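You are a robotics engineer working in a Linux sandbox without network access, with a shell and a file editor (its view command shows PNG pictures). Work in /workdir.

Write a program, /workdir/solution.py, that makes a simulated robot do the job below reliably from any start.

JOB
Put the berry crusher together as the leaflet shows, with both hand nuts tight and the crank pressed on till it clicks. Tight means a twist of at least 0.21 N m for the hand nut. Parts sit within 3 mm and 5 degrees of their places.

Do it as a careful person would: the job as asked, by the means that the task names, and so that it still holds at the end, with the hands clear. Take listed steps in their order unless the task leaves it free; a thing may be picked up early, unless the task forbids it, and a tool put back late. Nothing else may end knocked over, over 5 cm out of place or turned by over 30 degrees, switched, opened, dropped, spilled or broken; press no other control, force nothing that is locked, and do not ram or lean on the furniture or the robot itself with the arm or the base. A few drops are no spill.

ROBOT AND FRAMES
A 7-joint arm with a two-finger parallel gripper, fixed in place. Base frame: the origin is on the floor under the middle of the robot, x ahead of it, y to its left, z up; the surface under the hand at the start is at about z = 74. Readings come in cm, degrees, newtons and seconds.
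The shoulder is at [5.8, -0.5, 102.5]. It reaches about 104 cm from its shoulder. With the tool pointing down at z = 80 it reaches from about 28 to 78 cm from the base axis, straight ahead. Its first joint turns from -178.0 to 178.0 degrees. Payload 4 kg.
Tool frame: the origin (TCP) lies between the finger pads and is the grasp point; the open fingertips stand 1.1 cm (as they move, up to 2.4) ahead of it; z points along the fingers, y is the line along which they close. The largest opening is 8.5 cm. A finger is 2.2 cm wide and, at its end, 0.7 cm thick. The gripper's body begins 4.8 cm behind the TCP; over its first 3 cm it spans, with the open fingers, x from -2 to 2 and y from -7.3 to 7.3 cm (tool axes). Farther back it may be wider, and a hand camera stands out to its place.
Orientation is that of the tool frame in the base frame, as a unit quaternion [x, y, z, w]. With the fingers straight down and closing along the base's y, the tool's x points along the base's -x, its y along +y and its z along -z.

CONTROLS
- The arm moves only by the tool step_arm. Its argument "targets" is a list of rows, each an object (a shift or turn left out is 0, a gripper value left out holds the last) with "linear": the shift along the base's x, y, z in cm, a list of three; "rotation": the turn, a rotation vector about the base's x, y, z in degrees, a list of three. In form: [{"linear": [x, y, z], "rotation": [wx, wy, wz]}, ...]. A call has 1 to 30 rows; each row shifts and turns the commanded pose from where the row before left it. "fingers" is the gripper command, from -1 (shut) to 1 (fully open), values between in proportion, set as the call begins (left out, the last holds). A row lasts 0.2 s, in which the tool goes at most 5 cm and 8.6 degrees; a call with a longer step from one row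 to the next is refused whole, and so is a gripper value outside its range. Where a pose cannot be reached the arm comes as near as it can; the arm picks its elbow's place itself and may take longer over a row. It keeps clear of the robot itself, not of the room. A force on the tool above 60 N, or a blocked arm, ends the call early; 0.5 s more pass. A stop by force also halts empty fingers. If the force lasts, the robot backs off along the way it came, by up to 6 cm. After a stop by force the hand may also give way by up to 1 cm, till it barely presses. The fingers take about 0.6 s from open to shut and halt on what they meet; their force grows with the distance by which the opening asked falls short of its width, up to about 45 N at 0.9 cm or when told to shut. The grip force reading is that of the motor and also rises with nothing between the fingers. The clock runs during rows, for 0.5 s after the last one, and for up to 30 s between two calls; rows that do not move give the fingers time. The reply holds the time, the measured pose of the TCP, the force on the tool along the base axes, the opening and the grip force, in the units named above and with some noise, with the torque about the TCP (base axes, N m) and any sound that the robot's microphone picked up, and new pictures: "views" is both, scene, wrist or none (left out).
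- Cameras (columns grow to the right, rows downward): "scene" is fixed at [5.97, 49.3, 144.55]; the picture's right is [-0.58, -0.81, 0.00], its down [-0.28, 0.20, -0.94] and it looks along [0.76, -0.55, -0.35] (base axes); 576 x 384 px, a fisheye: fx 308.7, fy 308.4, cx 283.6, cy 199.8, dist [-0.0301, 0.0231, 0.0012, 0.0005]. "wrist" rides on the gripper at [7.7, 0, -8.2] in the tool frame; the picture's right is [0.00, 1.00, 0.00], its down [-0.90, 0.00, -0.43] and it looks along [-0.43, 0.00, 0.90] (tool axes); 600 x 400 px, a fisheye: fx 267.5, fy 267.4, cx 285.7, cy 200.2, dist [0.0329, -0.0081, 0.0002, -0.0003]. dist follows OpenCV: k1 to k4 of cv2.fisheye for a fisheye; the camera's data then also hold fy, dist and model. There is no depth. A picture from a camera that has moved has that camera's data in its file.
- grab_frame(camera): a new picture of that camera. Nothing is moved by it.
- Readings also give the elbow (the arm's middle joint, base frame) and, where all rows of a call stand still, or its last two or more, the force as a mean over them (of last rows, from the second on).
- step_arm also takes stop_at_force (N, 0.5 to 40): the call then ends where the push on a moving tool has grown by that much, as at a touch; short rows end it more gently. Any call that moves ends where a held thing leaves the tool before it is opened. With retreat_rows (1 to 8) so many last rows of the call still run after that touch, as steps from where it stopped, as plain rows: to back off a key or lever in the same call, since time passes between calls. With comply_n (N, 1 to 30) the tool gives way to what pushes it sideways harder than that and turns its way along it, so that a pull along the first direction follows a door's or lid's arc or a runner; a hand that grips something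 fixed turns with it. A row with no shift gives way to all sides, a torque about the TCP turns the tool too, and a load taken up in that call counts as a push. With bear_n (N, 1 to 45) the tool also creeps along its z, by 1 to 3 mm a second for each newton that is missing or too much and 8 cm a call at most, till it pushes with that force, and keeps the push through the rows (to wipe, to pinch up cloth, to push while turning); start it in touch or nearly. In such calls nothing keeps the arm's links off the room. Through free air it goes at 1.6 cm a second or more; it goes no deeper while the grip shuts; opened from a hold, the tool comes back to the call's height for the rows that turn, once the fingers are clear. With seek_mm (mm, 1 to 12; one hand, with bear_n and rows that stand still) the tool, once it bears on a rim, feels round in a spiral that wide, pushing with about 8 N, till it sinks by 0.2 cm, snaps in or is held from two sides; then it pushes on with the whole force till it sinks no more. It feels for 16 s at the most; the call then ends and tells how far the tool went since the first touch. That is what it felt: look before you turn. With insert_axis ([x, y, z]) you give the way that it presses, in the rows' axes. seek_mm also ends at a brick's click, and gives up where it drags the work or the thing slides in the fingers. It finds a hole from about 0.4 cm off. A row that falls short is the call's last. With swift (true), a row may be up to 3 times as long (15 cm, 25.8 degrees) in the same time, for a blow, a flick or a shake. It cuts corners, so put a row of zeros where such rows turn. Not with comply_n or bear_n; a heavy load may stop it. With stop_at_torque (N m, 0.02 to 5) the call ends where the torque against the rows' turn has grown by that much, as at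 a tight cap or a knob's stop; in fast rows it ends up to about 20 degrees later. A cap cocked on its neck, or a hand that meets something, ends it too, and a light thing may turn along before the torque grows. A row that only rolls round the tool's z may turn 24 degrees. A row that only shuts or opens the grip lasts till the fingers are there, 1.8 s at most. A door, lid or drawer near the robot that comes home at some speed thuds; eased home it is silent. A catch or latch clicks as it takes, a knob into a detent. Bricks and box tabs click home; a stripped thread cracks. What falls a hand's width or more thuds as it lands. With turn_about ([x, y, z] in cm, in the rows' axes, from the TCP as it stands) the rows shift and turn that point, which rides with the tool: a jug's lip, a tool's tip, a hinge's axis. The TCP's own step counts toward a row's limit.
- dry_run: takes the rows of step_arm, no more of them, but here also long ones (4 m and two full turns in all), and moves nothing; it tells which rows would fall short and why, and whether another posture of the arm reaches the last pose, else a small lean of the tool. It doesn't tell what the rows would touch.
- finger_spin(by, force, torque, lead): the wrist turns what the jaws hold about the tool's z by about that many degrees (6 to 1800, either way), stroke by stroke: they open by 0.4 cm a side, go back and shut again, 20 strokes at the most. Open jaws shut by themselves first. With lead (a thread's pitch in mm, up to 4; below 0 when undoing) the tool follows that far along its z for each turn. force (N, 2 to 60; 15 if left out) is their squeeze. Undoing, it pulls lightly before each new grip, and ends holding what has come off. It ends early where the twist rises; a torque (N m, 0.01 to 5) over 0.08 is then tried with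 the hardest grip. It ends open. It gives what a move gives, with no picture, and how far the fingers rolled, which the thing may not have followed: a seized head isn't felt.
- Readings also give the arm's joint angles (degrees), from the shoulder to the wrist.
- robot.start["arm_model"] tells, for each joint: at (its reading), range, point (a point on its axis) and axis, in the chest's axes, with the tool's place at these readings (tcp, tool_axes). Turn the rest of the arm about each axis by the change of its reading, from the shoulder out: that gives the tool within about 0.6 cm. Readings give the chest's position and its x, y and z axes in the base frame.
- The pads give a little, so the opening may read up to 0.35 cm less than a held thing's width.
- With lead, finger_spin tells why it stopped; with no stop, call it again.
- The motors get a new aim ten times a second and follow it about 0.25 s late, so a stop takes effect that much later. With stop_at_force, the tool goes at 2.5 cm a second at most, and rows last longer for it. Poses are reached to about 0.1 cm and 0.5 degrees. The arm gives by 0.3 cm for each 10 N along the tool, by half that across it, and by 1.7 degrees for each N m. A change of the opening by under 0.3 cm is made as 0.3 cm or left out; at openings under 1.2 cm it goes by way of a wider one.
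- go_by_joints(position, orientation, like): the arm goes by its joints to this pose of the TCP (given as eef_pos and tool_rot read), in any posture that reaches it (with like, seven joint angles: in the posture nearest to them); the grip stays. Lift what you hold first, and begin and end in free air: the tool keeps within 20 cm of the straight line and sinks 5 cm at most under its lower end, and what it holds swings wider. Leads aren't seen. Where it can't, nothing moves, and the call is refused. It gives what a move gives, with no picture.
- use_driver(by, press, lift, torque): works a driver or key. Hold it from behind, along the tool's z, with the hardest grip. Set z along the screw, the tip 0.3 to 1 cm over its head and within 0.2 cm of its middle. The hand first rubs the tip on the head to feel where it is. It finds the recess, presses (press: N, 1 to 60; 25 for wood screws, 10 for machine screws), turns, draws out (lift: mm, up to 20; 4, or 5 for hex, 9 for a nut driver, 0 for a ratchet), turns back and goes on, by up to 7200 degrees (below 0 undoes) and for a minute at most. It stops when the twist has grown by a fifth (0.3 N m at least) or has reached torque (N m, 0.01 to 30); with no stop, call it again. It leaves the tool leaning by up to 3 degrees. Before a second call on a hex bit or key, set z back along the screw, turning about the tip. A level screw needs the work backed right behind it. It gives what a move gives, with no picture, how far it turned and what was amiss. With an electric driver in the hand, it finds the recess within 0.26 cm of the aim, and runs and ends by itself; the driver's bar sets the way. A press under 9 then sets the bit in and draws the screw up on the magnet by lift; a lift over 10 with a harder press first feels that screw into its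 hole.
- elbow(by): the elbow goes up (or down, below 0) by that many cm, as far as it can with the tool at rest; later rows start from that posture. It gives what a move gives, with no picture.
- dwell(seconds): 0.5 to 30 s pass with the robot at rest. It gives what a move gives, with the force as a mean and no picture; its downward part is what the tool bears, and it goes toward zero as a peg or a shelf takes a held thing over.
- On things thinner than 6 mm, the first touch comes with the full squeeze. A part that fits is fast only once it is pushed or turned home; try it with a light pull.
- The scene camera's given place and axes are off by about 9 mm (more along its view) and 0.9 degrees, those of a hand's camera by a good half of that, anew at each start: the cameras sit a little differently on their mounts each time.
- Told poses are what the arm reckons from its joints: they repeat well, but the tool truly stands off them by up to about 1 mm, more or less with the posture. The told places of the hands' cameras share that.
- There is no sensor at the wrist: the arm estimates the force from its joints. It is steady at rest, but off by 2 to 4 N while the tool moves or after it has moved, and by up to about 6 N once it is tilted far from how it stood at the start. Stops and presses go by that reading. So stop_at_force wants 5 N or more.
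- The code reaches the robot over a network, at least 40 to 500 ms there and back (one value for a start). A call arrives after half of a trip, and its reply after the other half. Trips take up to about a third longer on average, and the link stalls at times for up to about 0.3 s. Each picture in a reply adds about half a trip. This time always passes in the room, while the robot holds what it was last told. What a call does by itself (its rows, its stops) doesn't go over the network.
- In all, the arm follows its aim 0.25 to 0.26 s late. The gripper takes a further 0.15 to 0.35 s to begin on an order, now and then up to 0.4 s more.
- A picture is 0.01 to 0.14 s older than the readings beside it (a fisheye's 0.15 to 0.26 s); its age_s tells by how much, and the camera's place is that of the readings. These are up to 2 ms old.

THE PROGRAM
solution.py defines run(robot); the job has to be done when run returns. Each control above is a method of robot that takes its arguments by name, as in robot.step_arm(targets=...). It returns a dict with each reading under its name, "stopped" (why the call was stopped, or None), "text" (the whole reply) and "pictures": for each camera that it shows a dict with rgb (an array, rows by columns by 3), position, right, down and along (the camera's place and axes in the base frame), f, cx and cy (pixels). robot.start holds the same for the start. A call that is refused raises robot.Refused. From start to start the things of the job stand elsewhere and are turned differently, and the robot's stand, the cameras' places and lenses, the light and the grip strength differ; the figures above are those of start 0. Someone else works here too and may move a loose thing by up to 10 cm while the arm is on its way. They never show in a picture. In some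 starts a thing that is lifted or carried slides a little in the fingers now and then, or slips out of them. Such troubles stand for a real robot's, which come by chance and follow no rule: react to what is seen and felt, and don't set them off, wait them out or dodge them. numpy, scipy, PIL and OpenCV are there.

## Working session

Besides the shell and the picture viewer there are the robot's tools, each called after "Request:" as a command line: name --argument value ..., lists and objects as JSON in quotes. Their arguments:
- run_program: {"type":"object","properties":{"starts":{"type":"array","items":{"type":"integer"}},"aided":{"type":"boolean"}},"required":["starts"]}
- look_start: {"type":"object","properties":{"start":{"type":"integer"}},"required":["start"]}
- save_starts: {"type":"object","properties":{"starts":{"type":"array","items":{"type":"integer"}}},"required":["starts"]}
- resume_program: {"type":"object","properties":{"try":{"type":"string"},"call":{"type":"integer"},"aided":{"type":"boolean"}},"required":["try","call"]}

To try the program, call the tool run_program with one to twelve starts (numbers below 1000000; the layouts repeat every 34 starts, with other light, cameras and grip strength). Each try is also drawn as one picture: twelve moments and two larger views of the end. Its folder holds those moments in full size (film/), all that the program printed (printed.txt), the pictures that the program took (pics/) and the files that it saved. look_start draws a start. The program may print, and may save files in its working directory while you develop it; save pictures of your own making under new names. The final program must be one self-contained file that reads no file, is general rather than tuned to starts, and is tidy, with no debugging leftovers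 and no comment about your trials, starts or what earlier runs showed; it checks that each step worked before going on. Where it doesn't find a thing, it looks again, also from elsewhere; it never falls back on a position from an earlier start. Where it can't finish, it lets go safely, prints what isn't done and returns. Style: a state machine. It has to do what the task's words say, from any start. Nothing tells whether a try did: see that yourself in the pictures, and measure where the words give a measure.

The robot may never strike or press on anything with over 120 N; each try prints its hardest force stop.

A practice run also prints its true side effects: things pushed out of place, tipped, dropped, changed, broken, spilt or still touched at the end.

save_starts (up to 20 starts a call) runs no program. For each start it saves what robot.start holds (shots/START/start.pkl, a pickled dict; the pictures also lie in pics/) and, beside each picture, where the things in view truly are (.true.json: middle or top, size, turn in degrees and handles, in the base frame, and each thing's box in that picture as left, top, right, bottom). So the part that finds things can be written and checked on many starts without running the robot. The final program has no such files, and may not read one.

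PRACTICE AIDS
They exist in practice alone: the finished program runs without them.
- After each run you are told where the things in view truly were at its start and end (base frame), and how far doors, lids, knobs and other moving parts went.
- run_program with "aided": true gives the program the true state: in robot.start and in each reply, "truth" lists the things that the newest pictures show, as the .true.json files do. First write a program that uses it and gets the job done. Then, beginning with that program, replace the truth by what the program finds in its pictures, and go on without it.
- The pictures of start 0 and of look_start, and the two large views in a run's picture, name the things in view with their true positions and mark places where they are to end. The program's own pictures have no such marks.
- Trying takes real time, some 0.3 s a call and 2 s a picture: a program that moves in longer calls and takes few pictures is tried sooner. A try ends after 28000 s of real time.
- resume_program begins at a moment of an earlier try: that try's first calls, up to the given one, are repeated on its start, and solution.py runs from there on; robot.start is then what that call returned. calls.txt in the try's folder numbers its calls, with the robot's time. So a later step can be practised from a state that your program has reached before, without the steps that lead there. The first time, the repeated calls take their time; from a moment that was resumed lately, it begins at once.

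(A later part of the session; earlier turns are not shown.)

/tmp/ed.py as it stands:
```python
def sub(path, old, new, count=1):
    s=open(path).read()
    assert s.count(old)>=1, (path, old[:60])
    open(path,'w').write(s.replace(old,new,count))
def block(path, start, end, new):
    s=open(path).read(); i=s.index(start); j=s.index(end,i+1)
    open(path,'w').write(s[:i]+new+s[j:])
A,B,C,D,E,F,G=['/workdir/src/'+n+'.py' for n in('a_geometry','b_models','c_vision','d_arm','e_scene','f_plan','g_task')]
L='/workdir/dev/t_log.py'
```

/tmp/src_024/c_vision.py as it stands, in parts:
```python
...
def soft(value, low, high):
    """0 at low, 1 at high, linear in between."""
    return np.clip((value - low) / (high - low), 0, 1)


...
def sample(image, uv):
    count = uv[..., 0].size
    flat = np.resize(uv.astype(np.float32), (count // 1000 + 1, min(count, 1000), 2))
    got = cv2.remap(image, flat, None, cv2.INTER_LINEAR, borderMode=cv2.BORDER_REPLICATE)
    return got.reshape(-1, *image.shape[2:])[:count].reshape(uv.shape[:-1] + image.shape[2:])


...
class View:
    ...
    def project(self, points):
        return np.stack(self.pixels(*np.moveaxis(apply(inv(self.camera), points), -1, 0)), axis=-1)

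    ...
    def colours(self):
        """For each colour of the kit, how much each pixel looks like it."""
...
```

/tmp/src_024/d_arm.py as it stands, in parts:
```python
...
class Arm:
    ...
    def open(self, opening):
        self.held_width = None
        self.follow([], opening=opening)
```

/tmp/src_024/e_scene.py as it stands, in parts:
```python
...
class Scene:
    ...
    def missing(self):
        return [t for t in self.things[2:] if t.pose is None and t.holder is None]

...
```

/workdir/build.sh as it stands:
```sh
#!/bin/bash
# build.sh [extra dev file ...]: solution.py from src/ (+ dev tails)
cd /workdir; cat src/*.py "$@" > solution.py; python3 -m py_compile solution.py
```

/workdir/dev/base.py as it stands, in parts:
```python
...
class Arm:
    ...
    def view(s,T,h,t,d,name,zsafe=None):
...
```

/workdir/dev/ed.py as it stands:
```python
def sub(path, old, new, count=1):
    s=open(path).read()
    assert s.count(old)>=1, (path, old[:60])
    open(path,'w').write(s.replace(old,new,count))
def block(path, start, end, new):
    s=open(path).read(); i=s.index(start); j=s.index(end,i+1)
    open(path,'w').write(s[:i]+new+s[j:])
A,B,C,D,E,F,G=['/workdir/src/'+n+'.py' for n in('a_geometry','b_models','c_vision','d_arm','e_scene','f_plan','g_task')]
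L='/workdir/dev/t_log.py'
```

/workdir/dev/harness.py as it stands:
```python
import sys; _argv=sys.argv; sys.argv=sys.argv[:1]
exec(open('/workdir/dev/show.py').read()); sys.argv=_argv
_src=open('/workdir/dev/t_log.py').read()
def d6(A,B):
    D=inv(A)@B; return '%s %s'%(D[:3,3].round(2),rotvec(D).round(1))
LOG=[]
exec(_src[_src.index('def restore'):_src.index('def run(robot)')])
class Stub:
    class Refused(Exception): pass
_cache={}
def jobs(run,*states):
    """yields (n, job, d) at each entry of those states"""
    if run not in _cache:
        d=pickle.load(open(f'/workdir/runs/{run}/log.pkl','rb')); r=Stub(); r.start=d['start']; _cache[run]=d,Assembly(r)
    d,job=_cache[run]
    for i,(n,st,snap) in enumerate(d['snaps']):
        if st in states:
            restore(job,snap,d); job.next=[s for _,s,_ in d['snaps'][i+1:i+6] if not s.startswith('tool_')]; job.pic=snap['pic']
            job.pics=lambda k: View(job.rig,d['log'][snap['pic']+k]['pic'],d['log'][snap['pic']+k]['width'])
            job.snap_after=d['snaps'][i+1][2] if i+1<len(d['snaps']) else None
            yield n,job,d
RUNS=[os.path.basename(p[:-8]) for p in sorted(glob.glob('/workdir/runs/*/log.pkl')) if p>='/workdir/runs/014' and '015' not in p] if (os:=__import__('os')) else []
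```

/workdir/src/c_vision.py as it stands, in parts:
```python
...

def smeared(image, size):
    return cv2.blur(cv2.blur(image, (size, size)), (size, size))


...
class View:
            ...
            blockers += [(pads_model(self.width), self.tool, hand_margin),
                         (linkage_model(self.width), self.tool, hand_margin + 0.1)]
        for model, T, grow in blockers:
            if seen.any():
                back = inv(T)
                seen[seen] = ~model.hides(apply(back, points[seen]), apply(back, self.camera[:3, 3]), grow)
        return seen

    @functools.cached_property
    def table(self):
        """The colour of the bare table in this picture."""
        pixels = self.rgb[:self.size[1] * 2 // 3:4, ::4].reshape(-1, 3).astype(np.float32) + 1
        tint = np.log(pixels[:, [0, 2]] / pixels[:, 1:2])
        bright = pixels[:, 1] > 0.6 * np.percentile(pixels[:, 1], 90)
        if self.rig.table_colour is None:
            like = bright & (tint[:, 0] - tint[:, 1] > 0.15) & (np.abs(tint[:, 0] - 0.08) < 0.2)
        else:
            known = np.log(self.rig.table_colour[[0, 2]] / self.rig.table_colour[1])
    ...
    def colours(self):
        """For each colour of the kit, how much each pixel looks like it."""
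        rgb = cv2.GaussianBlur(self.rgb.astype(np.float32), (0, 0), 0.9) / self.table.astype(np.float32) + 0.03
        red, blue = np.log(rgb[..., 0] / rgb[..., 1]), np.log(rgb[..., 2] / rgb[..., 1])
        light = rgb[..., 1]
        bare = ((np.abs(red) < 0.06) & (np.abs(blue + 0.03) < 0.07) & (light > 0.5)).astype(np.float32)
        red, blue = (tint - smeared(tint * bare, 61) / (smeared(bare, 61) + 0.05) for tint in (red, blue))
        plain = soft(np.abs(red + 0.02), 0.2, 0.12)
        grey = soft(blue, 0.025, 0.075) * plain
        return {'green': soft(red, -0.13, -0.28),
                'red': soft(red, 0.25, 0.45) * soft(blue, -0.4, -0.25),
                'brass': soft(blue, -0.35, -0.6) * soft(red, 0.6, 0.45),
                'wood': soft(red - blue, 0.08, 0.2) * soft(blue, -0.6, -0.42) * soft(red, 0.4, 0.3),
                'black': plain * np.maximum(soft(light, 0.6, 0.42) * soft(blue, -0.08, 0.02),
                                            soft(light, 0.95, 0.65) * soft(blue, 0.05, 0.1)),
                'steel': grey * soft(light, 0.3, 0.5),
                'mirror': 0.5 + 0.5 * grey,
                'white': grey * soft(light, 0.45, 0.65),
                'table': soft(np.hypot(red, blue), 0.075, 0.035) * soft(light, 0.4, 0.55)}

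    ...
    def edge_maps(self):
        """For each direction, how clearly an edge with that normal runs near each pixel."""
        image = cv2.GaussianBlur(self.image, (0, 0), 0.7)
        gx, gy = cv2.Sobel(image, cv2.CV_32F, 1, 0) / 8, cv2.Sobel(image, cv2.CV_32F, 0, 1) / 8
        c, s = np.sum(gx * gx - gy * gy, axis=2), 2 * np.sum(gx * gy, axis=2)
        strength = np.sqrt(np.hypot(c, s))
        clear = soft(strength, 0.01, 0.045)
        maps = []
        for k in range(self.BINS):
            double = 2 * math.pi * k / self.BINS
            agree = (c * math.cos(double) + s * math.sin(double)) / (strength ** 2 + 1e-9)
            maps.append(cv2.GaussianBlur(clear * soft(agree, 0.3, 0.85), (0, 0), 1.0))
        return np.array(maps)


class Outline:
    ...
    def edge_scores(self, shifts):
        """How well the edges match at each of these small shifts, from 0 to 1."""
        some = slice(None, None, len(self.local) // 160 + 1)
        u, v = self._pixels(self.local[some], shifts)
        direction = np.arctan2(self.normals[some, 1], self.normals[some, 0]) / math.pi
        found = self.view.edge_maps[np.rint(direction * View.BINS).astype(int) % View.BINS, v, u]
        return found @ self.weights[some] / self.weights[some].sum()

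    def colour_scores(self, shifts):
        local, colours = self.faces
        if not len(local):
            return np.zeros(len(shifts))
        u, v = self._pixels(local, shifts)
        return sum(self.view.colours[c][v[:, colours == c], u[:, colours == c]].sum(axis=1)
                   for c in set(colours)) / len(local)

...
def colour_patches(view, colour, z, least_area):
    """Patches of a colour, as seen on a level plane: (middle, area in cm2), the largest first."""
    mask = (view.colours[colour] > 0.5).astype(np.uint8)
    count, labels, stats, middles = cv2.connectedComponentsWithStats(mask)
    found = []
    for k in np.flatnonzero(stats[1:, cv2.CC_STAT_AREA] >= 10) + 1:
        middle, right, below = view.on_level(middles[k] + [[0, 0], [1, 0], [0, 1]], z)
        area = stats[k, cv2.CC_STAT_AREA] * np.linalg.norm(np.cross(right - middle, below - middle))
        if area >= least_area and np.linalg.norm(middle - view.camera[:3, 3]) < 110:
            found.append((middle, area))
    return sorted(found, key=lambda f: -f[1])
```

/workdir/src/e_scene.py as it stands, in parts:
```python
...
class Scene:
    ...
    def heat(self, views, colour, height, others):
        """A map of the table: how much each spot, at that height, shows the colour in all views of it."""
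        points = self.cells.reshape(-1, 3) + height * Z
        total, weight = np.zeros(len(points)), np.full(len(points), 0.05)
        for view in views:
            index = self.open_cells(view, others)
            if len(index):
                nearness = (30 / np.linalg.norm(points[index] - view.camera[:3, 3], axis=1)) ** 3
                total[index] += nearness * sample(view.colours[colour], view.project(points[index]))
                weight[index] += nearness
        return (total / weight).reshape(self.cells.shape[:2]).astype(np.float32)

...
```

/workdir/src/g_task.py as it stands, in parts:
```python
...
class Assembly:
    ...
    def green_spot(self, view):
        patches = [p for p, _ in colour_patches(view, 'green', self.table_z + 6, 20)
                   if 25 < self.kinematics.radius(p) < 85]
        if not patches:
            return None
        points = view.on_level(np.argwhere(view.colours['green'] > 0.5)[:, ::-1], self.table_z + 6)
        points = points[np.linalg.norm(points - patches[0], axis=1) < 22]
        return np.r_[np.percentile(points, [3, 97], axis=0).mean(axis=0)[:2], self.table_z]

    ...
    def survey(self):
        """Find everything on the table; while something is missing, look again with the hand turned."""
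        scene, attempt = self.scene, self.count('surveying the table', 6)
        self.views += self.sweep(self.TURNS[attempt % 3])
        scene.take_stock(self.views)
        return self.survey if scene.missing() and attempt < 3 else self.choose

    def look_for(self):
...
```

```bash
cd /workdir; cat runs/027_start29/log.txt | cut -c1-220; ls runs/027_start29/film | tail -4; python3 dev/show.py 027_start29 -1 -2 -3 -4 -5 -6
```

```text
> choose #185 t=862 crank
  at [ 47.89 -65.06  79.5 ] final True  lean 20/20 cpu 1.3
> inspect #185 t=862 crank
    #186 step_arm {'views': 'wrist', 'fingers': -0.17} 27 z 96.01 F [-0.4, 0.01, -0.55] Tz 0.13 w 3.55 g 0.0 |  
  q 0.84 [ 47.93 -64.91  79.5 ] -23.3
> grasp #187 t=873 crank
    #189 step_arm {'views': 'none', 'stop_at_force': 10} 8 z 84.07 F [-0.3, -1.5, 0.9] Tz 0.18 w 3.55 g 0.1 |  
    #190 step_arm {'views': 'wrist', 'fingers': -1.0} 1 z 84.07 F [-0.71, -0.53, 0.61] Tz 0.11 w 2.59 g 35.6 |  
  gripped [-0.15 -0.03  0.01] [ 0.  -0.  -0.1] w 2.59 [0.76 0.92 0.79]
> carry #191 t=880 crank
> align #192 t=886 crank
  hold slid False [-0.  0. -0.] [ 0.  0. -0.] [0.71 0.94 0.84] was 0.71
  frame_here [0.02 0.09 0.  ] [-0.  -0.  -0.1] off [-0.    0.01  0.04] [ 0.2 -0.1  0. ]
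> insert #193 t=888 crank
    #194 step_arm {'views': 'none', 'stop_at_force': 16} 12 z 85.50 F [3.7, -2.8, -2.2] Tz 0.14 w 2.59 g 35.4 |  
  left 0.55 off [ 0.55 -0.02  0.05] [ 0.   0.  -0.2]
> press #194 t=891 crank
    #195 step_arm {'views': 'none', 'stop_at_force': 40} 12 z 85.58 F [5.5, -14.9, -6.3] Tz -0.01 w 2.55 g 35.5 |  heard: snap
  left -0.26 off [-0.26 -0.03 -0.02] [ 0.4  1.2 -0. ]
> release #196 t=895 crank
    #197 step_arm {'views': 'none', 'fingers': -0.2} 1 z 85.61 F [1.91, -2.14, -0.56] Tz 0.03 w 3.44 g 0.0 |  
> verify #198 t=898 crank
  seated 0.93 [-0.02  0.04 -0.01] [ 0.3 -0.1  0.3] proud 0.51 at 0.5
> choose #198 t=898 
> finish #198 t=898 
    #199 step_arm {'views': 'none', 'fingers': 0.04} 1 z 90.27 F [0.6, 0.74, 0.25] Tz 0.01 w 4.44 g 0.1 |  
08_322s.png
09_483s.png
10_750s.png
11_902s.png
```

View /tmp/a.png

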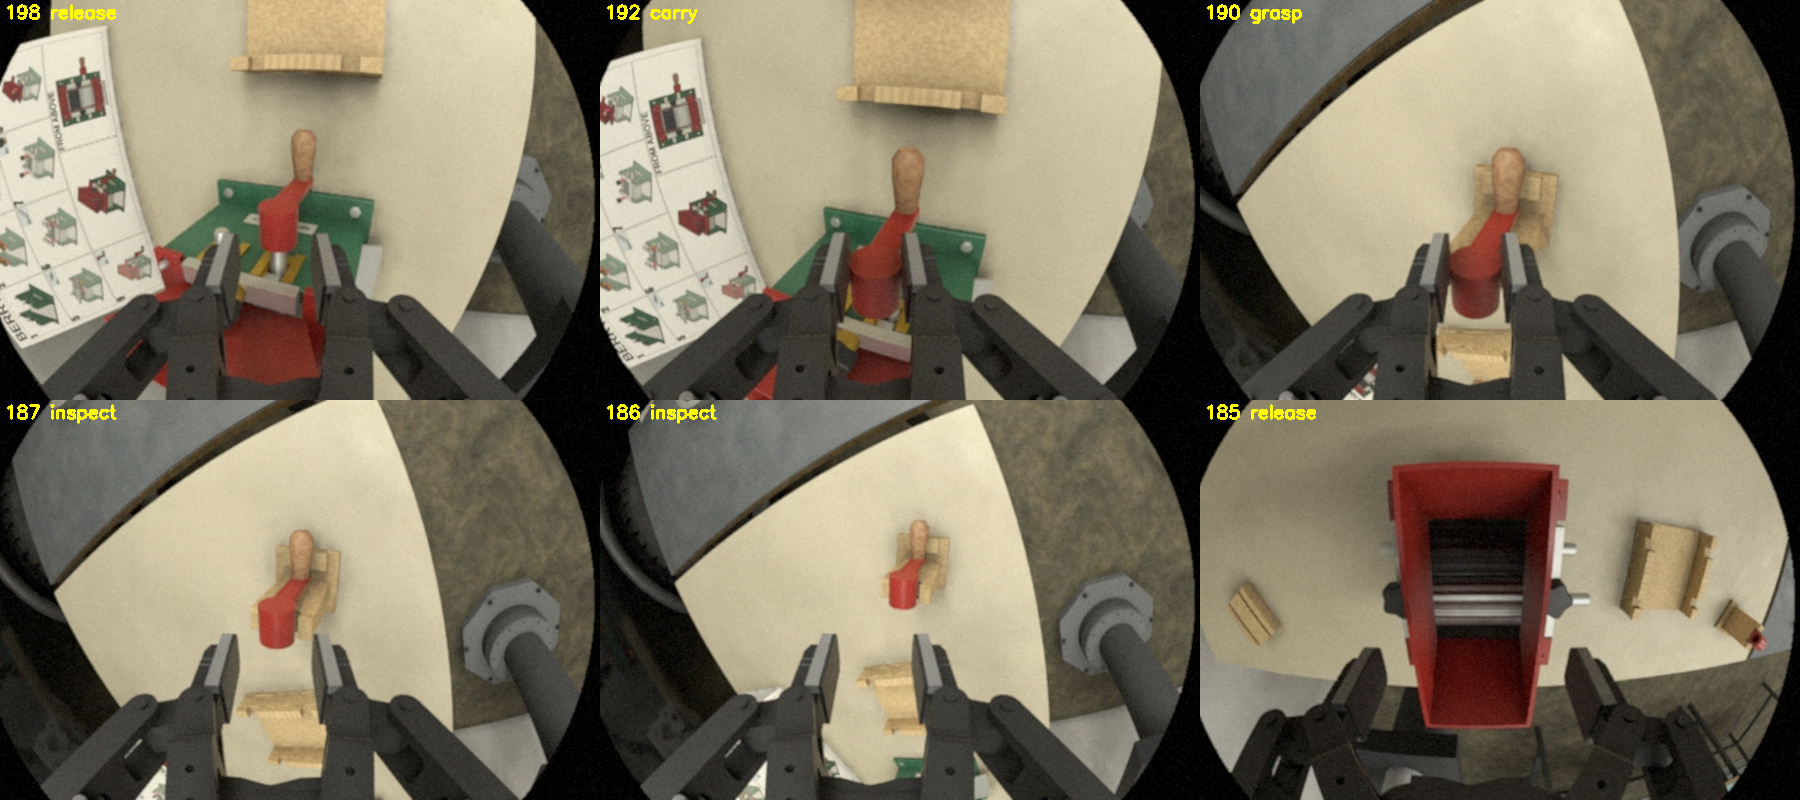

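Request:
run_program --starts '[102,103,105,106,107,108,109,110,111,113,114,115]'

```text
start 102: the simulator could not run this start; take another

start 103: the program ran to its end; ended at 1103 s after 244 calls; force stops 0; side effects: none; picture: runs/028_start103/film.png
truly, at the start (base frame, cm): brass bearing middle [74.6, -19.7, 75.7], turned -137.0 degrees; brass bearing middle [52.4, 6.3, 75.7], turned -36.0 degrees; brass bearing middle [56.5, -4.0, 75.7], turned 98.0 degrees; brass bearing middle [51.5, -11.6, 75.7], turned 10.0 degrees; splash board middle [59.7, 40.9, 77.6], turned 15.0 degrees; splash board middle [60.8, 36.6, 77.6], turned 15.0 degrees; long drive roller middle [64.7, -28.6, 77.2], turned -17.0 degrees; black idle roller middle [57.8, -25.3, 77.2], turned -17.0 degrees; keeper bar middle [79.2, -26.2, 74.9], turned -177.0 degrees; keeper bar middle [76.9, 24.7, 74.9], turned -17.0 degrees; red hopper middle [59.5, 20.0, 77.6], turned 9.0 degrees; hand nut middle [74.9, -37.5, 75.3], turned 83.0 degrees; red crank middle [52.4, -48.7, 79.6], turned -97.0 degrees; crank rest middle [52.6, -47.1, 77.9], turned -97.0 degrees; roller cradle middle [61.5, -26.5, 75.8], turned -107.0 degrees
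truly, at the end (base frame, cm): brass bearing middle [66.7, -8.3, 83.5], turned -90.0 degrees; brass bearing middle [71.4, -8.3, 83.5], turned -90.0 degrees; splash board middle [74.5, -3.1, 82.4], turned -90.0 degrees; long drive roller middle [66.6, -3.9, 83.5], turned 0.0 degrees; black idle roller middle [71.4, -3.0, 83.5], turned 0.0 degrees; keeper bar middle [69.1, -8.4, 85.2], turned -90.0 degrees; red hopper middle [69.1, -3.1, 88.8], turned -90.0 degrees; hand nut middle [69.1, -8.3, 87.5], turned -5.0 degrees; red crank middle [66.6, -14.7, 80.8], turned 4.0 degrees; roller cradle middle [61.3, -26.4, 75.8], turned -107.0 degrees; leaflet middle [93.7, -13.4, 87.3], turned -94.0 degrees
The berry crusher is put together.
left 0 cpu 116 dropped#43(bearing) look_for#44(bearing) slid#69(bearing 1.96 1) slid#105(idle roller 0.22 0) withdraw#126(keeper) look_for#128(keeper) slid#193(nut 1.00 29) set_aside#193(nut) slid#236(crank 0.08 0)

start 105: the simulator could not run this start; take another

start 106: the program ran to its end; ended at 1635 s after 365 calls; force stops 0; side effects: none; picture: runs/028_start106/film.png
truly, at the start (base frame, cm): brass bearing middle [47.1, -15.9, 75.7], turned 67.0 degrees; brass bearing middle [48.9, -10.6, 75.7], turned 45.0 degrees; brass bearing middle [73.6, -20.7, 75.7], turned 68.0 degrees; brass bearing middle [47.9, -3.4, 75.7], turned 26.0 degrees; splash board middle [63.7, 38.3, 77.6], turned -14.0 degrees; splash board middle [62.6, 34.1, 77.6], turned -14.0 degrees; long drive roller middle [70.6, -36.4, 77.2], turned -19.0 degrees; black idle roller middle [63.7, -33.0, 77.2], turned -19.0 degrees; keeper bar middle [50.6, -35.2, 74.9], turned -46.0 degrees; keeper bar middle [75.8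, 5.1, 74.9], turned 8.0 degrees; red hopper middle [51.3, 13.7, 77.6], turned -10.0 degrees; hand nut middle [52.5, -28.5, 75.3], turned 177.0 degrees; hand nut middle [68.1, 7.1, 75.3], turned 87.0 degrees; red crank middle [57.0, -50.0, 79.6], turned -129.0 degrees
truly, at the end (base frame, cm): brass bearing middle [66.4, -13.3, 83.5], turned 90.0 degrees; brass bearing middle [61.7, -13.3, 83.5], turned -90.0 degrees; long drive roller middle [61.7, -8.9, 83.5], turned 179.0 degrees; black idle roller middle [66.4, -8.0, 83.5], turned 0.0 degrees; keeper bar middle [64.1, -13.4, 85.2], turned 90.0 degrees; red hopper middle [64.1, -8.0, 88.8], turned -90.0 degrees; hand nut middle [64.1, -13.3, 87.5], turned 15.0 degrees; red crank middle [61.6, -19.7, 80.8], turned 2.0 degrees; roller cradle middle [67.2, -34.2, 75.8], turned -110.0 degrees; leaflet middle [92.1, -13.4, 87.3], turned -97.0 degrees; crank rest middle [58.0, -48.7, 77.9], turned -129.0 degrees
The berry crusher is put together.
left 0 cpu 192 dropped#20(bearing) look_for#21(bearing) dropped#57(bearing) look_for#58(bearing) dropped#109(bearing) look_for#110(bearing) dropped#124(bearing) look_for#125(bearing) dropped#154(bearing) look_for#155(bearing) slid#171(bearing 0.38 0) dropped#193(board) look_for#194(board) back_off#198(board) slid#209(board 0.03 0) dropped#254(keeper) look_for#255(keeper) slid#272(keeper 0.17 0) slid#285(keeper 0.11 0) slid#346(hopper 0.12 0) slid#357(crank 0.06 0)

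start 107: the program ran to its end; ended at 981 s after 215 calls; force stops 0; side effects: none; picture: runs/028_start107/film.png
truly, at the start (base frame, cm): brass bearing middle [64.3, -6.4, 75.7], turned -122.0 degrees; brass bearing middle [61.3, 0.6, 75.7], turned 158.0 degrees; brass bearing middle [56.3, -30.5, 75.7], turned 142.0 degrees; brass bearing middle [57.6, -61.2, 75.7], turned -104.0 degrees; splash board middle [57.8, 22.5, 77.6], turned -5.0 degrees; splash board middle [57.4, 18.1, 77.6], turned -5.0 degrees; long drive roller middle [64.2, -47.5, 77.2], turned -2.0 degrees; black idle roller middle [56.7, -46.2, 77.2], turned -2.0 degrees; keeper bar middle [39.3, -28.9, 74.9], turned 167.0 degrees; keeper bar middle [41.4, 29.3, 74.9], turned -23.0 degrees; red hopper middle [47.1, 1.5, 77.6], turned 8.0 degrees; hand nut middle [39.6, -58.3, 75.3], turned -53.0 degrees; hand nut middle [73.0, 21.3, 75.3], turned -176.0 degrees; red crank middle [46.3, -57.1, 79.6], turned -96.0 degrees; crank rest middle [46.5, -55.5, 77.9], turned -96.0 degrees
truly, at the end (base frame, cm): brass bearing middle [61.4, -23.3, 83.5], turned -90.0 degrees; brass bearing middle [56.7, -23.3, 83.5], turned -90.0 degrees; splash board middle [64.5, -18.0, 82.4], turned -90.0 degrees; long drive roller middle [56.6, -18.9, 83.5], turned 180.0 degrees; black idle roller middle [61.4, -18.0, 83.5], turned 0.0 degrees; keeper bar middle [59.1, -23.3, 85.2], turned -90.0 degrees; red hopper middle [59.1, -18.1, 88.8], turned 90.0 degrees; hand nut middle [59.1, -23.3, 87.5], turned 14.0 degrees; red crank middle [56.6, -29.7, 80.8], turned 178.0 degrees; roller cradle middle [60.4, -46.3, 75.8], turned -92.0 degrees; leaflet middle [87.6, -19.5, 87.3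], turned -75.0 degrees; crank rest middle [46.5, -55.5, 77.9], turned -96.0 degrees
The berry crusher is put together.
left 0 cpu 82 dropped#68(board) look_for#69(board) slid#166(nut 0.31 1) set_aside#166(nut) slid#196(hopper 0.10 0) slid#207(crank 0.12 0)

start 108: the program ran to its end; ended at 1106 s after 230 calls; force stops 0; side effects: none; picture: runs/028_start108/film.png
truly, at the start (base frame, cm): brass bearing middle [56.1, 37.1, 75.7], turned -131.0 degrees; brass bearing middle [35.9, 52.7, 75.7], turned -85.0 degrees; brass bearing middle [27.4, 25.6, 75.7], turned 177.0 degrees; brass bearing middle [63.2, -1.1, 75.7], turned 42.0 degrees; splash board middle [0.3, 58.9, 77.6], turned 47.0 degrees; splash board middle [3.6, 55.9, 77.6], turned 47.0 degrees; long drive roller middle [65.6, 21.3, 77.2], turned 36.0 degrees; black idle roller middle [58.9, 17.6, 77.2], turned 36.0 degrees; keeper bar middle [48.4, 0.9, 74.9], turned 44.0 degrees; keeper bar middle [22.9, 67.8, 74.9], turned 142.0 degrees; red hopper middle [16.1, 48.5, 77.6], turned 40.0 degrees; hand nut middle [36.0, 20.0, 75.3], turned -126.0 degrees; hand nut middle [13.7, 65.9, 75.3], turned 128.0 degrees; red crank middle [53.1, 6.2, 79.6], turned -25.0 degrees; board stand middle [1.9, 57.4, 75.2], turned -43.0 degrees
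truly, at the end (base frame, cm): brass bearing middle [34.9, 38.2, 83.5], turned -45.0 degrees; brass bearing middle [45.7, 34.0, 83.5], turned -45.0 degrees; brass bearing middle [42.4, 30.7, 83.5], turned -45.0 degrees; brass bearing middle [38.2, 41.5, 83.5], turned 135.0 degrees; splash board middle [44.2, 40.0, 82.4], turned 135.0 degrees; long drive roller middle [39.2, 33.8, 83.5], turned 45.0 degrees; black idle roller middle [42.0, 37.8, 83.5], turned -135.0 degrees; keeper bar middle [44.1, 32.4, 85.2], turned -45.0 degrees; keeper bar middle [36.6, 39.9, 85.2], turned 135.0 degrees; red hopper middle [40.4, 36.1, 88.8], turned -45.0 degrees; hand nut middle [44.0, 32.4, 87.5], turned 149.0 degrees; hand nut middle [36.6, 39.9, 87.5], turned 78.0 degrees; red crank middle [46.9, 26.1, 80.8], turned 54.0 degrees; roller cradle middle [62.0, 19.9, 75.8], turned -53.0 degrees; crank rest middle [51.6, 6.9, 77.9], turned -25.0 degrees; leaflet middle [57.5, 61.9, 87.3], turned -61.0 degrees
The berry crusher is put together.
left 0 cpu 109 withdraw#33(bearing) look_for#35(bearing) slid#50(bearing 0.32 0) slid#111(idle roller 0.35 0) look_for#117(drive roller) slid#127(drive roller 0.18 0) slid#138(keeper 0.28 0) slid#151(keeper 0.15 0) slid#200(hopper 0.05 0) dropped#211(crank) look_for#212(crank)

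start 109: the simulator could not run this start; take another

start 110: the program did not end by itself; ended at 73 s after 20 calls; force stops 0; side effects: cr bearing0 is still touched; picture: runs/028_start110/film.png
truly, at the start (base frame, cm): brass bearing middle [44.1, 19.4, 75.7], turned 22.0 degrees; brass bearing middle [58.5, 48.1, 75.7], turned -166.0 degrees; brass bearing middle [40.9, -5.6, 75.7], turned 172.0 degrees; brass bearing middle [73.9, 9.2, 75.7], turned -83.0 degrees; splash board middle [45.3, 50.3, 77.6], turned 0.0 degrees; splash board middle [45.4, 45.9, 77.6], turned 0.0 degrees; long drive roller middle [60.3, -22.1, 77.2], turned 1.0 degrees; black idle roller middle [52.7, -21.3, 77.2], turned 1.0 degrees; keeper bar middle [66.8, -5.9, 74.9], turned 63.0 degrees; keeper bar middle [44.9, 6.3, 74.9], turned 34.0 degrees; red hopper middle [61.1, 31.0, 77.6], turned -60.0 degrees; hand nut middle [66.6, -20.4, 75.3], turned -62.0 degrees; hand nut middle [58.1, 58.4, 75.3], turned -39.0 degrees; red crank middle [53.2, -38.2, 79.6], turned -76.0 degrees; roller cradle middle [56.6, -21.2, 75.8], turned -89.0 degrees
truly, at the end (base frame, cm): brass bearing middle [44.0, 19.4, 75.7], turned 22.0 degrees; brass bearing middle [58.5, 48.1, 75.7], turned -166.0 degrees; brass bearing middle [40.9, -5.6, 75.7], turned 172.0 degrees; brass bearing middle [73.9, 9.2, 75.7], turned -83.0 degrees; splash board middle [45.3, 50.3, 77.6], turned 0.0 degrees; splash board middle [45.4, 45.9, 77.6], turned 0.0 degrees; long drive roller middle [60.3, -22.1, 77.2], turned 1.0 degrees; black idle roller middle [52.7, -21.3, 77.2], turned 1.0 degrees; keeper bar middle [66.8, -5.9, 74.9], turned 63.0 degrees; keeper bar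 middle [44.9, 6.3, 74.9], turned 34.0 degrees; red hopper middle [61.1, 31.0, 77.6], turned -60.0 degrees; hand nut middle [66.6, -20.4, 75.3], turned -62.0 degrees; red crank middle [53.2, -38.2, 79.6], turned -76.0 degrees; board stand middle [45.3, 48.1, 75.2], turned -90.0 degrees; roller cradle middle [56.6, -21.2, 75.8], turned -89.0 degrees; leaflet middle [89.2, 20.0, 87.3], turned -87.0 degrees

start 111: the program ran to its end; ended at 1020 s after 206 calls; force stops 0; side effects: none; picture: runs/028_start111/film.png
truly, at the start (base frame, cm): brass bearing middle [45.5, 2.8, 75.7], turned -123.0 degrees; brass bearing middle [69.3, -9.4, 75.7], turned -86.0 degrees; brass bearing middle [43.8, -7.2, 75.7], turned 76.0 degrees; brass bearing middle [64.5, -29.9, 75.7], turned -69.0 degrees; splash board middle [47.0, 48.4, 77.6], turned 5.0 degrees; splash board middle [47.4, 44.0, 77.6], turned 5.0 degrees; long drive roller middle [56.9, -21.8, 77.2], turned 3.0 degrees; black idle roller middle [49.3, -21.2, 77.2], turned 3.0 degrees; keeper bar middle [65.9, -18.1, 74.9], turned 3.0 degrees; keeper bar middle [64.5, 32.7, 74.9], turned -123.0 degrees; red hopper middle [45.6, 23.7, 77.6], turned -1.0 degrees; hand nut middle [57.9, -41.0, 75.3], turned -166.0 degrees; hand nut middle [75.9, 28.6, 75.3], turned -120.0 degrees; red crank middle [44.4, -40.4, 79.6], turned -83.0 degrees
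truly, at the end (base frame, cm): brass bearing middle [56.7, -3.3, 83.5], turned -90.0 degrees; brass bearing middle [61.4, -3.3, 83.5], turned -90.0 degrees; splash board middle [64.5, 2.1, 82.4], turned 90.0 degrees; long drive roller middle [56.7, 1.1, 83.5], turned 0.0 degrees; black idle roller middle [61.4, 2.0, 83.5], turned 180.0 degrees; keeper bar middle [59.1, -3.3, 85.2], turned 90.0 degrees; red hopper middle [59.0, 2.0, 88.8], turned -90.0 degrees; hand nut middle [58.9, -3.4, 87.5], turned -147.0 degrees; red crank middle [56.6, -9.7, 80.8], turned 176.0 degrees; roller cradle middle [53.0, -21.0, 75.8], turned -87.0 degrees; leaflet middle [88.9, 1.1, 87.3], turned -109.0 degrees; crank rest middle [44.2, -38.8, 77.9], turned -83.0 degrees
The berry crusher is put together.
left 0 cpu 87 slid#68(board 0.00 0) slid#95(idle roller 0.06 0) slid#129(keeper 0.09 0) slid#169(nut 0.26 1) slid#187(hopper 0.07 0) slid#198(crank 0.09 0)

start 113: the program ran to its end; ended at 1407 s after 310 calls; force stops 0; side effects: none; picture: runs/028_start113/film.png
truly, at the start (base frame, cm): brass bearing middle [58.1, -10.4, 75.7], turned -175.0 degrees; brass bearing middle [52.3, 7.7, 75.7], turned 32.0 degrees; brass bearing middle [57.6, 13.7, 75.7], turned 160.0 degrees; brass bearing middle [70.7, -10.7, 75.7], turned 51.0 degrees; splash board middle [61.1, 46.0, 77.6], turned -18.0 degrees; splash board middle [59.7, 41.8, 77.6], turned -18.0 degrees; long drive roller middle [66.5, -23.9, 77.2], turned 1.0 degrees; black idle roller middle [58.9, -23.1, 77.2], turned 1.0 degrees; keeper bar middle [73.2, -24.8, 74.9], turned 19.0 degrees; keeper bar middle [70.1, 32.4, 74.9], turned 153.0 degrees; red hopper middle [58.5, 25.8,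 77.6], turned 2.0 degrees; hand nut middle [69.8, -36.7, 75.3], turned 50.0 degrees; hand nut middle [82.7, 33.3, 75.3], turned 14.0 degrees; red crank middle [53.5, -42.1, 79.6], turned -86.0 degrees
truly, at the end (base frame, cm): brass bearing middle [71.4, -3.3, 83.5], turned -90.0 degrees; brass bearing middle [71.4, 7.3, 83.5], turned 90.0 degrees; brass bearing middle [66.7, 7.3, 83.5], turned 90.0 degrees; brass bearing middle [66.7, -3.3, 83.5], turned -90.0 degrees; long drive roller middle [66.7, 1.1, 83.5], turned -1.0 degrees; black idle roller middle [71.3, 2.0, 83.5], turned 180.0 degrees; keeper bar middle [69.1, -3.4, 85.2], turned 90.0 degrees; keeper bar middle [69.1, 7.3, 85.2], turned 90.0 degrees; red hopper middle [69.1, 2.0, 88.8], turned -90.0 degrees; hand nut middle [69.0, 7.4, 87.5], turned 67.0 degrees; hand nut middle [69.1, -3.3, 87.5], turned -5.0 degrees; red crank middle [66.5, -9.7, 80.8], turned 173.0 degrees; roller cradle middle [62.7, -23.0, 75.8], turned -89.0 degrees; leaflet middle [95.6, -1.1, 87.3], turned -89.0 degrees
The berry crusher is put together.
left 0 cpu 172 slid#21(bearing 0.28 0) withdraw#30(bearing) look_for#32(bearing) dropped#57(bearing) look_for#58(bearing) dropped#83(bearing) look_for#84(bearing) slid#159(board 0.16 0) slid#172(idle roller 0.38 0) slid#184(drive roller 0.09 0) slid#217(nut 0.21 4) set_aside#217(nut) dropped#276(hopper) look_for#277(hopper) slid#290(hopper 0.11 0)

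start 114: the simulator could not run this start; take another

start 115: the program ran to its end; ended at 1031 s after 220 calls; force stops 0; side effects: none; picture: runs/028_start115/film.png
truly, at the start (base frame, cm): brass bearing middle [70.6, -25.6, 75.7], turned -48.0 degrees; brass bearing middle [81.4, -25.3, 75.7], turned -55.0 degrees; brass bearing middle [48.0, -57.1, 75.7], turned -115.0 degrees; brass bearing middle [53.5, -50.0, 75.7], turned 160.0 degrees; splash board middle [83.2, -1.6, 77.6], turned -57.0 degrees; splash board middle [79.5, -4.0, 77.6], turned -57.0 degrees; long drive roller middle [27.3, -51.1, 77.2], turned -60.0 degrees; black idle roller middle [24.4, -44.0, 77.2], turned -60.0 degrees; keeper bar middle [33.8, -32.3, 74.9], turned 28.0 degrees; keeper bar middle [67.9, -20.4, 74.9], turned 113.0 degrees; red hopper middle [59.2, -9.6, 77.6], turned -53.0 degrees; hand nut middle [46.1, -62.9, 75.3], turned 102.0 degrees; hand nut middle [70.8, 13.0, 75.3], turned -23.0 degrees; red crank middle [10.8, -60.6, 79.6], turned -111.0 degrees
truly, at the end (base frame, cm): brass bearing middle [48.2, -38.6, 83.5], turned -135.0 degrees; brass bearing middle [44.8, -35.3, 83.5], turned 45.0 degrees; splash board middle [54.1, -37.1, 82.4], turned 45.0 degrees; long drive roller middle [48.0, -32.2, 83.5], turned -45.0 degrees; black idle roller middle [51.9, -35.0, 83.5], turned 135.0 degrees; keeper bar middle [46.5, -37.1, 85.2], turned 45.0 degrees; red hopper middle [50.3, -33.3, 88.8], turned -135.0 degrees; hand nut middle [46.4, -36.9, 87.5], turned 95.0 degrees; red crank middle [40.3, -39.9, 80.8], turned 129.0 degrees; roller cradle middle [26.2, -47.2, 75.8], turned -150.0 degrees
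The berry crusher is put together.
left 0 cpu 83
```

```bash
cd /workdir; ls runs/028_start110 runs/028_start102 2>&1; cat runs/028_start110/printed.txt; tail -5 runs/028_start110/calls.txt | cut -c1-300; free -m; dmesg 2>/dev/null | tail -5; cat /sys/fs/cgroup/memory.max /sys/fs/cgroup/memory.events 2>/dev/null; df -h /workdir /tmp; du -sh runs
```

```text
runs/028_start102:
pics
printed.txt
solution.py

runs/028_start110:
calls.txt
film
film.png
pics
printed.txt
solution.py
16 65.5 s step_arm
17 67.6 s step_arm
18 69.1 s step_arm
19 71.2 s step_arm
20 72.6 s step_arm
               total        used        free      shared  buff/cache   available
Mem:            3987         420        3346          13         484        3566
Swap:              0           0           0
Filesystem      Size  Used Avail Use% Mounted on
/dev/vda        252G  6.9G   75G   9% /
/dev/vda        252G  6.9G   75G   9% /
5.4G	runs
```

```bash
cd /workdir; dev/lg 028_start106 14 135 | cut -c1-170 | grep -v "^ q \|frame_here"
```

```text
> choose #14 t=50 bearing
 at [48.03 -3.38 75.62] final True lean 0/0 cpu 1.5
 #19 {fingers: -1.0} 1 z 77.62 F [1.7, -1.88, 0.16] Tz 0.15 w 1.99 g 33.3 |
> dropped #20 t=77 bearing
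> look_for #21 t=79 bearing
 found (array([45.47, -4.45, 74.91]), array([ 1., -0., 0.]), 34) last [48.07 -3.27 79.6 ] cpu 27.8
> examine #23 t=88 bearing
 found (array([45.5 , -4.45, 74.92]), array([-1., -0., 0.]), 173) last [48.07 -3.27 79.6 ] cpu 14.5
> choose #27 t=141 bearing
 at [ 49.03 -10.57 75.62] final True lean 0/0 cpu 2.5
 #32 {fingers: -1.0} 1 z 77.60 F [1.85, -2.73, 1.66] Tz 0.16 w 1.99 g 33.8 |
 gripped [0.03 0.01 0.03] [-0. 0. -0.] w 1.99 [0.88 0.88 0.8 ]
 hold slid False [ 0. -0. 0.] [-0. 0. -0.] [0.8 0.84 0.8 ] was 0.80
 #37 {saf: 16} 14 z 85.39 F [-1.0, -1.8, 4.0] Tz 0.08 w 1.99 g 33.3 |
 left -0.09 off [-0.04 0.05 0.09] [-0.1 0.1 0. ]
 seated 0.79 [ 0. -0.01 -0. ] [-0.3 -0. 0.2] proud 0.71 at 0.6
> choose #39 t=197 bearing
 at [ 47.24 -15.86 75.62] final True lean 0/0 cpu 1.9
 #44 {fingers: -1.0} 1 z 77.52 F [1.8, -2.42, 0.7] Tz 0.03 w 1.99 g 33.7 |
 gripped [-0.03 -0.01 -0.06] [-0. 0. 0.] w 1.99 [0.82 0.91 0.81]
 hold slid False [-0. 0. -0.] [ 0. -0. 0.] [0.84 0.82 0.81] was 0.84
 #48 {saf: 16} 14 z 85.31 F [-0.1, -1.5, 2.7] Tz 0.26 w 1.99 g 33.7 |
 left -0.06 off [-0.01 0.05 0.06] [0. 0.2 0. ]
 seated 0.83 [-0.05 0.01 -0.01] [ 0.3 -0. 0.1] proud 0.73 at 0.6
> choose #50 t=230 bearing
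 at [ 73.74 -20.56 75.63] final True lean 6/6 cpu 1.4
 #55 {fingers: -1.0} 1 z 77.60 F [1.09, 0.13, 1.18] Tz 0.16 w 1.99 g 33.6 |
 gripped [-0.04 -0.01 -0.01] [ 0. 0. -0.] w 1.99 [0.87 0.88 0.79]
 #57 {views: wrist} 17 z 92.14 F [1.4, -0.5, -0.8] Tz 0.02 w 0.0 g 24.7 | stopped in row 4: the held thing left the too
> dropped #57 t=248 bearing
> look_for #58 t=251 bearing
 found (array([ 75.71, -22.24, 75.63]), array([-0., -0., 1.]), 81) last [ 73.29 -20.48 90.21] cpu 1.4
> examine #60 t=260 bearing
 found (array([ 75.71, -22.23, 75.63]), array([ 0., -0., 1.]), 81) last [ 73.29 -20.48 90.21] cpu 12.5
> choose #66 t=291 bearing
 at [ 75.71 -22.23 75.63] final True lean 6/6 cpu 1.3
 #71 {fingers: -1.0} 1 z 77.59 F [-0.28, -0.62, 1.04] Tz 0.01 w 1.99 g 34.0 |
 gripped [-0. -0.01 0.04] [ 0. 0. -0.1] w 1.99 [0.85 0.84 0.79]
 hold slid False [-0. 0. -0.] [-0. -0. -0.] [0.83 0.92 0.79] was 0.83
 #75 {saf: 16} 14 z 85.43 F [0.0, -1.3, 5.7] Tz 0.08 w 1.99 g 33.8 |
 left -0.00 off [0.01 0.03 0. ] [0.1 0.1 0.2]
 seated 0.82 [-0.01 -0.02 -0. ] [ 0.1 0. -0. ] proud 0.79 at 0.6
> choose #77 t=339 bearing
 at [45.5 -4.45 74.92] final False up [-1. -0. 0.] -> [-1. -0. 0.] at [ 57.07 -20.79 74.91] lean 0/0 cpu 1.1
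 #82 {fingers: -1.0} 1 z 76.45 F [0.16, -2.31, 2.78] Tz 0.0 w 3.39 g 34.1 |
 gripped [ 0.01 -0.01 0.03] [-0. -0. -0.] w 3.39 [0.78 0.96 0.87]
 hold slid False [-0. -0. -0.] [-0. 0. -0.] [0.91 0.95 0.87] was 0.91
> set_down #85 t=365 bearing
 #86 {saf: 7} 8 z 76.43 F [0.1, -2.4, 6.3] Tz 0.08 w 3.39 g 33.8 |
 left -0.03 off [0.07 0.01 0.03] [-0.1 -0.1 0. ]
> choose #88 t=373 bearing
 at [ 56.65 -22.45 74.91] final False up [-1. -0. 0.] -> [0. 0. 1.] at [ 56.65 -22.45 73.91] lean 42/48 cpu 0.2
 #93 {fingers: -1.0} 1 z 76.42 F [-1.44, -3.24, 5.33] Tz 0.08 w 3.11 g 33.7 |
 gripped [-0.17 -0.01 0.21] [-0. -0. 0.1] w 3.11 [0.63 0.85 0.76]
 hold slid False [-0. -0. -0.] [-0. -0. -0.] [0.75 0.79 0.76] was 0.75
> set_down #98 t=406 bearing
 #99 {saf: 7} 8 z 76.94 F [-0.5, -0.4, 0.1] Tz 0.12 w 3.11 g 33.2 | stopped in row 8: forceg
 left 0.09 off [-0.04 -0.05 -0.1 ] [-0. -0.1 0.1]
> choose #101 t=413 bearing
 at [ 56.65 -22.45 75.62] final True lean 0/0 cpu 0.2
 #106 {fingers: -1.0} 1 z 77.54 F [0.09, -2.72, 1.29] Tz 0.21 w 1.99 g 33.4 |
 gripped [ 0.03 -0.01 -0.05] [ 0. -0. -0.] w 1.99 [0.83 0.92 0.81]
 #109 {views: wrist} 17 z 82.23 F [1.1, -2.4, 0.1] Tz 0.08 w 0.0 g 26.8 | stopped in row 1: the held thing left the too
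> dropped #109 t=432 bearing
> look_for #110 t=435 bearing
 found (array([ 56.27, -22.9 , 75.62]), array([ 0., -0., 1.]), 35) last [ 56.62 -22.58 80.32] cpu 1.4
> examine #113 t=444 bearing
 found (array([ 56.27, -22.87, 75.63]), array([-0., -0., 1.]), 36) last [ 56.62 -22.58 80.32] cpu 15.2
> choose #117 t=468 bearing
 at [ 56.27 -22.87 75.63] final True lean 0/0 cpu 0.1
 #122 {fingers: -1.0} 1 z 77.59 F [1.79, -2.6, 1.49] Tz 0.13 w 1.99 g 33.5 |
 gripped [-0.06 -0.01 -0.01] [ 0. 0. -0.1] w 1.99 [0.9 0.82 0.81]
 #124 {views: wrist} 17 z 90.91 F [0.7, -1.3, -0.5] Tz 0.07 w 0.0 g 26.0 | stopped in row 4: the held thing left the too
> dropped #124 t=503 bearing
> look_for #125 t=505 bearing
 found (array([ 56.41, -21.9 , 75.49]), array([0., 1., 0.]), -123) last [ 56.27 -22.86 88.98] cpu 2.6
> examine #127 t=513 bearing
 found (array([ 56.43, -21.89, 75.5 ]), array([ 0., -1., 0.]), 57) last [ 56.27 -22.86 88.98] cpu 15.0
> choose #133 t=541 bearing
 at [ 56.43 -21.89 75.5 ] final False up [ 0. -1. 0.] -> [ 0. -1. 0.] at [ 52.2 -19.81 75.49] lean 0/0 cpu 2.5
```

```bash
cd /workdir; for s in 102 105 109 114; do echo $s; ls runs/028_start$s/pics | wc -l; cat runs/028_start$s/printed.txt | tail -3; done; cat dev/resurvey.py; ls runs/028_start110/pics | tail -3
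```

```text
102
30
105
30
109
30
114
30
exec(open('/workdir/dev/harness.py').read())
for run in sys.argv[1:] or RUNS:
    for n,job,d in jobs(run,'choose'):
        sc=job.scene; old=[(t.name,t.pose) for t in sc.things]; t0=time.time()
        for t in sc.things[1:]: t.pose=None
        sc.take_stock(job.views); out=[]
        for t in sc.things[2:]:
            if t.pose is None: out.append(t.name+' MISSING'); continue
            e=min((np.linalg.norm(t.pose[:3,3]-T[:3,3]),abs(wrap(yaw_of(t.pose)-yaw_of(T),t.period))) for nm,T in old if nm==t.name and T is not None)
            if e[0]>0.15 or e[1]>3: out.append('%s %.2f %.0f'%(t.name,*e))
        print(run,'%.0fs'%(time.time()-t0),out,flush=True); break
025_wrist.png
029_wrist.json
029_wrist.png
```

```bash
cd /workdir; grep -n "colours\b\|edge_maps" src/*.py | grep -v face_colours; cat > /tmp/e3.py <<'EOF'
exec(open('/workdir/dev/ed.py').read())
sub(C,'''def smeared(image, size):''','''def percent(share):
    return np.rint(100 * share).astype(np.uint8)


def smeared(image, size):''')
sub(C,'"""For each colour of the kit, how much each pixel looks like it."""','"""For each colour of the kit, how much each pixel looks like it, in percent."""')
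block(C,"        return {'green': soft(","    @functools.cached_property\n    def edge_maps","""        maps = {'green': soft(red, -0.13, -0.28),
                'red': soft(red, 0.25, 0.45) * soft(blue, -0.4, -0.25),
                'brass': soft(blue, -0.35, -0.6) * soft(red, 0.6, 0.45),
                'wood': soft(red - blue, 0.08, 0.2) * soft(blue, -0.6, -0.42) * soft(red, 0.4, 0.3),
                'black': plain * np.maximum(soft(light, 0.6, 0.42) * soft(blue, -0.08, 0.02),
                                            soft(light, 0.95, 0.65) * soft(blue, 0.05, 0.1)),
                'steel': grey * soft(light, 0.3, 0.5),
                'mirror': 0.5 + 0.5 * grey,
                'white': grey * soft(light, 0.45, 0.65),
                'table': soft(np.hypot(red, blue), 0.075, 0.035) * soft(light, 0.4, 0.55)}
        return {colour: percent(likeness) for colour, likeness in maps.items()}

""")
sub(C,'''runs near each pixel."""''','''runs near each pixel, in percent."""''')
sub(C,"maps.append(cv2.GaussianBlur(clear * soft(agree, 0.3, 0.85), (0, 0), 1.0))","maps.append(percent(cv2.GaussianBlur(clear * soft(agree, 0.3, 0.85), (0, 0), 1.0)))")
sub(C,"return found @ self.weights[some] / self.weights[some].sum()","return found @ self.weights[some] / (100 * self.weights[some].sum())")
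sub(C,"for c in set(colours)) / len(local)","for c in set(colours)) / (100 * len(local))")
sub(C,"mask = (view.colours[colour] > 0.5)","mask = (view.colours[colour] > 50)")
sub(E,"total[index] += nearness * sample(view.colours[colour], view.project(points[index]))","total[index] += nearness * sample(view.colours[colour], view.project(points[index])) / 100")
sub(G,"view.colours['green'] > 0.5","view.colours['green'] > 50")
sub(G,"""        return self.survey if scene.missing() and attempt < 3 else self.choose
""","""        if scene.missing() and attempt < 3:
            return self.survey
        self.views.clear()
        return self.choose
""")
EOF
python3 /tmp/e3.py; ./build.sh dev/t_log.py; python3 /tmp/t18.py; python3 dev/resurvey.py 028_start115 028_start113 028_start108 026_start28 026_start29
```

```text
src/c_vision.py:114:    def colours(self):
src/c_vision.py:135:    def edge_maps(self):
src/c_vision.py:183:            index, colours = index[keep], np.where(lit, colours, 'mirror')[keep]
src/c_vision.py:185:        points, colours = model.face_points[index[some]], colours[some]
src/c_vision.py:187:        return points[seen], colours[seen]
src/c_vision.py:200:        found = self.view.edge_maps[np.rint(direction * View.BINS).astype(int) % View.BINS, v, u]
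src/c_vision.py:204:        local, colours = self.faces
src/c_vision.py:208:        return sum(self.view.colours[c][v[:, colours == c], u[:, colours == c]].sum(axis=1)
src/c_vision.py:209:                   for c in set(colours)) / len(local)
src/c_vision.py:262:    """The shares of a model's outline and of its colours that the views bear out, and how much of it they show."""
src/c_vision.py:341:    mask = (view.colours[colour] > 0.5).astype(np.uint8)
src/e_scene.py:133:                total[index] += nearness * sample(view.colours[colour], view.project(points[index]))
src/g_task.py:102:        points = view.on_level(np.argwhere(view.colours['green'] > 0.5)[:, ::-1], self.table_z + 6)
imports (80, 80)
loaded (160, 178) 95
calibrated (185, 185)
stock (283, 283) 13 16.230898436
plan (284, 284)
{'green': dtype('uint8'), 'red': dtype('uint8'), 'brass': dtype('uint8'), 'wood': dtype('uint8'), 'black': dtype('uint8'), 'steel': dtype('uint8'), 'mirror': dtype('uint8'), 'white': dtype('uint8'), 'table': dtype('uint8')} uint8 float32
028_start115 10s []
028_start113 13s []
028_start108 11s []
026_start28 12s []
026_start29 12s []
```

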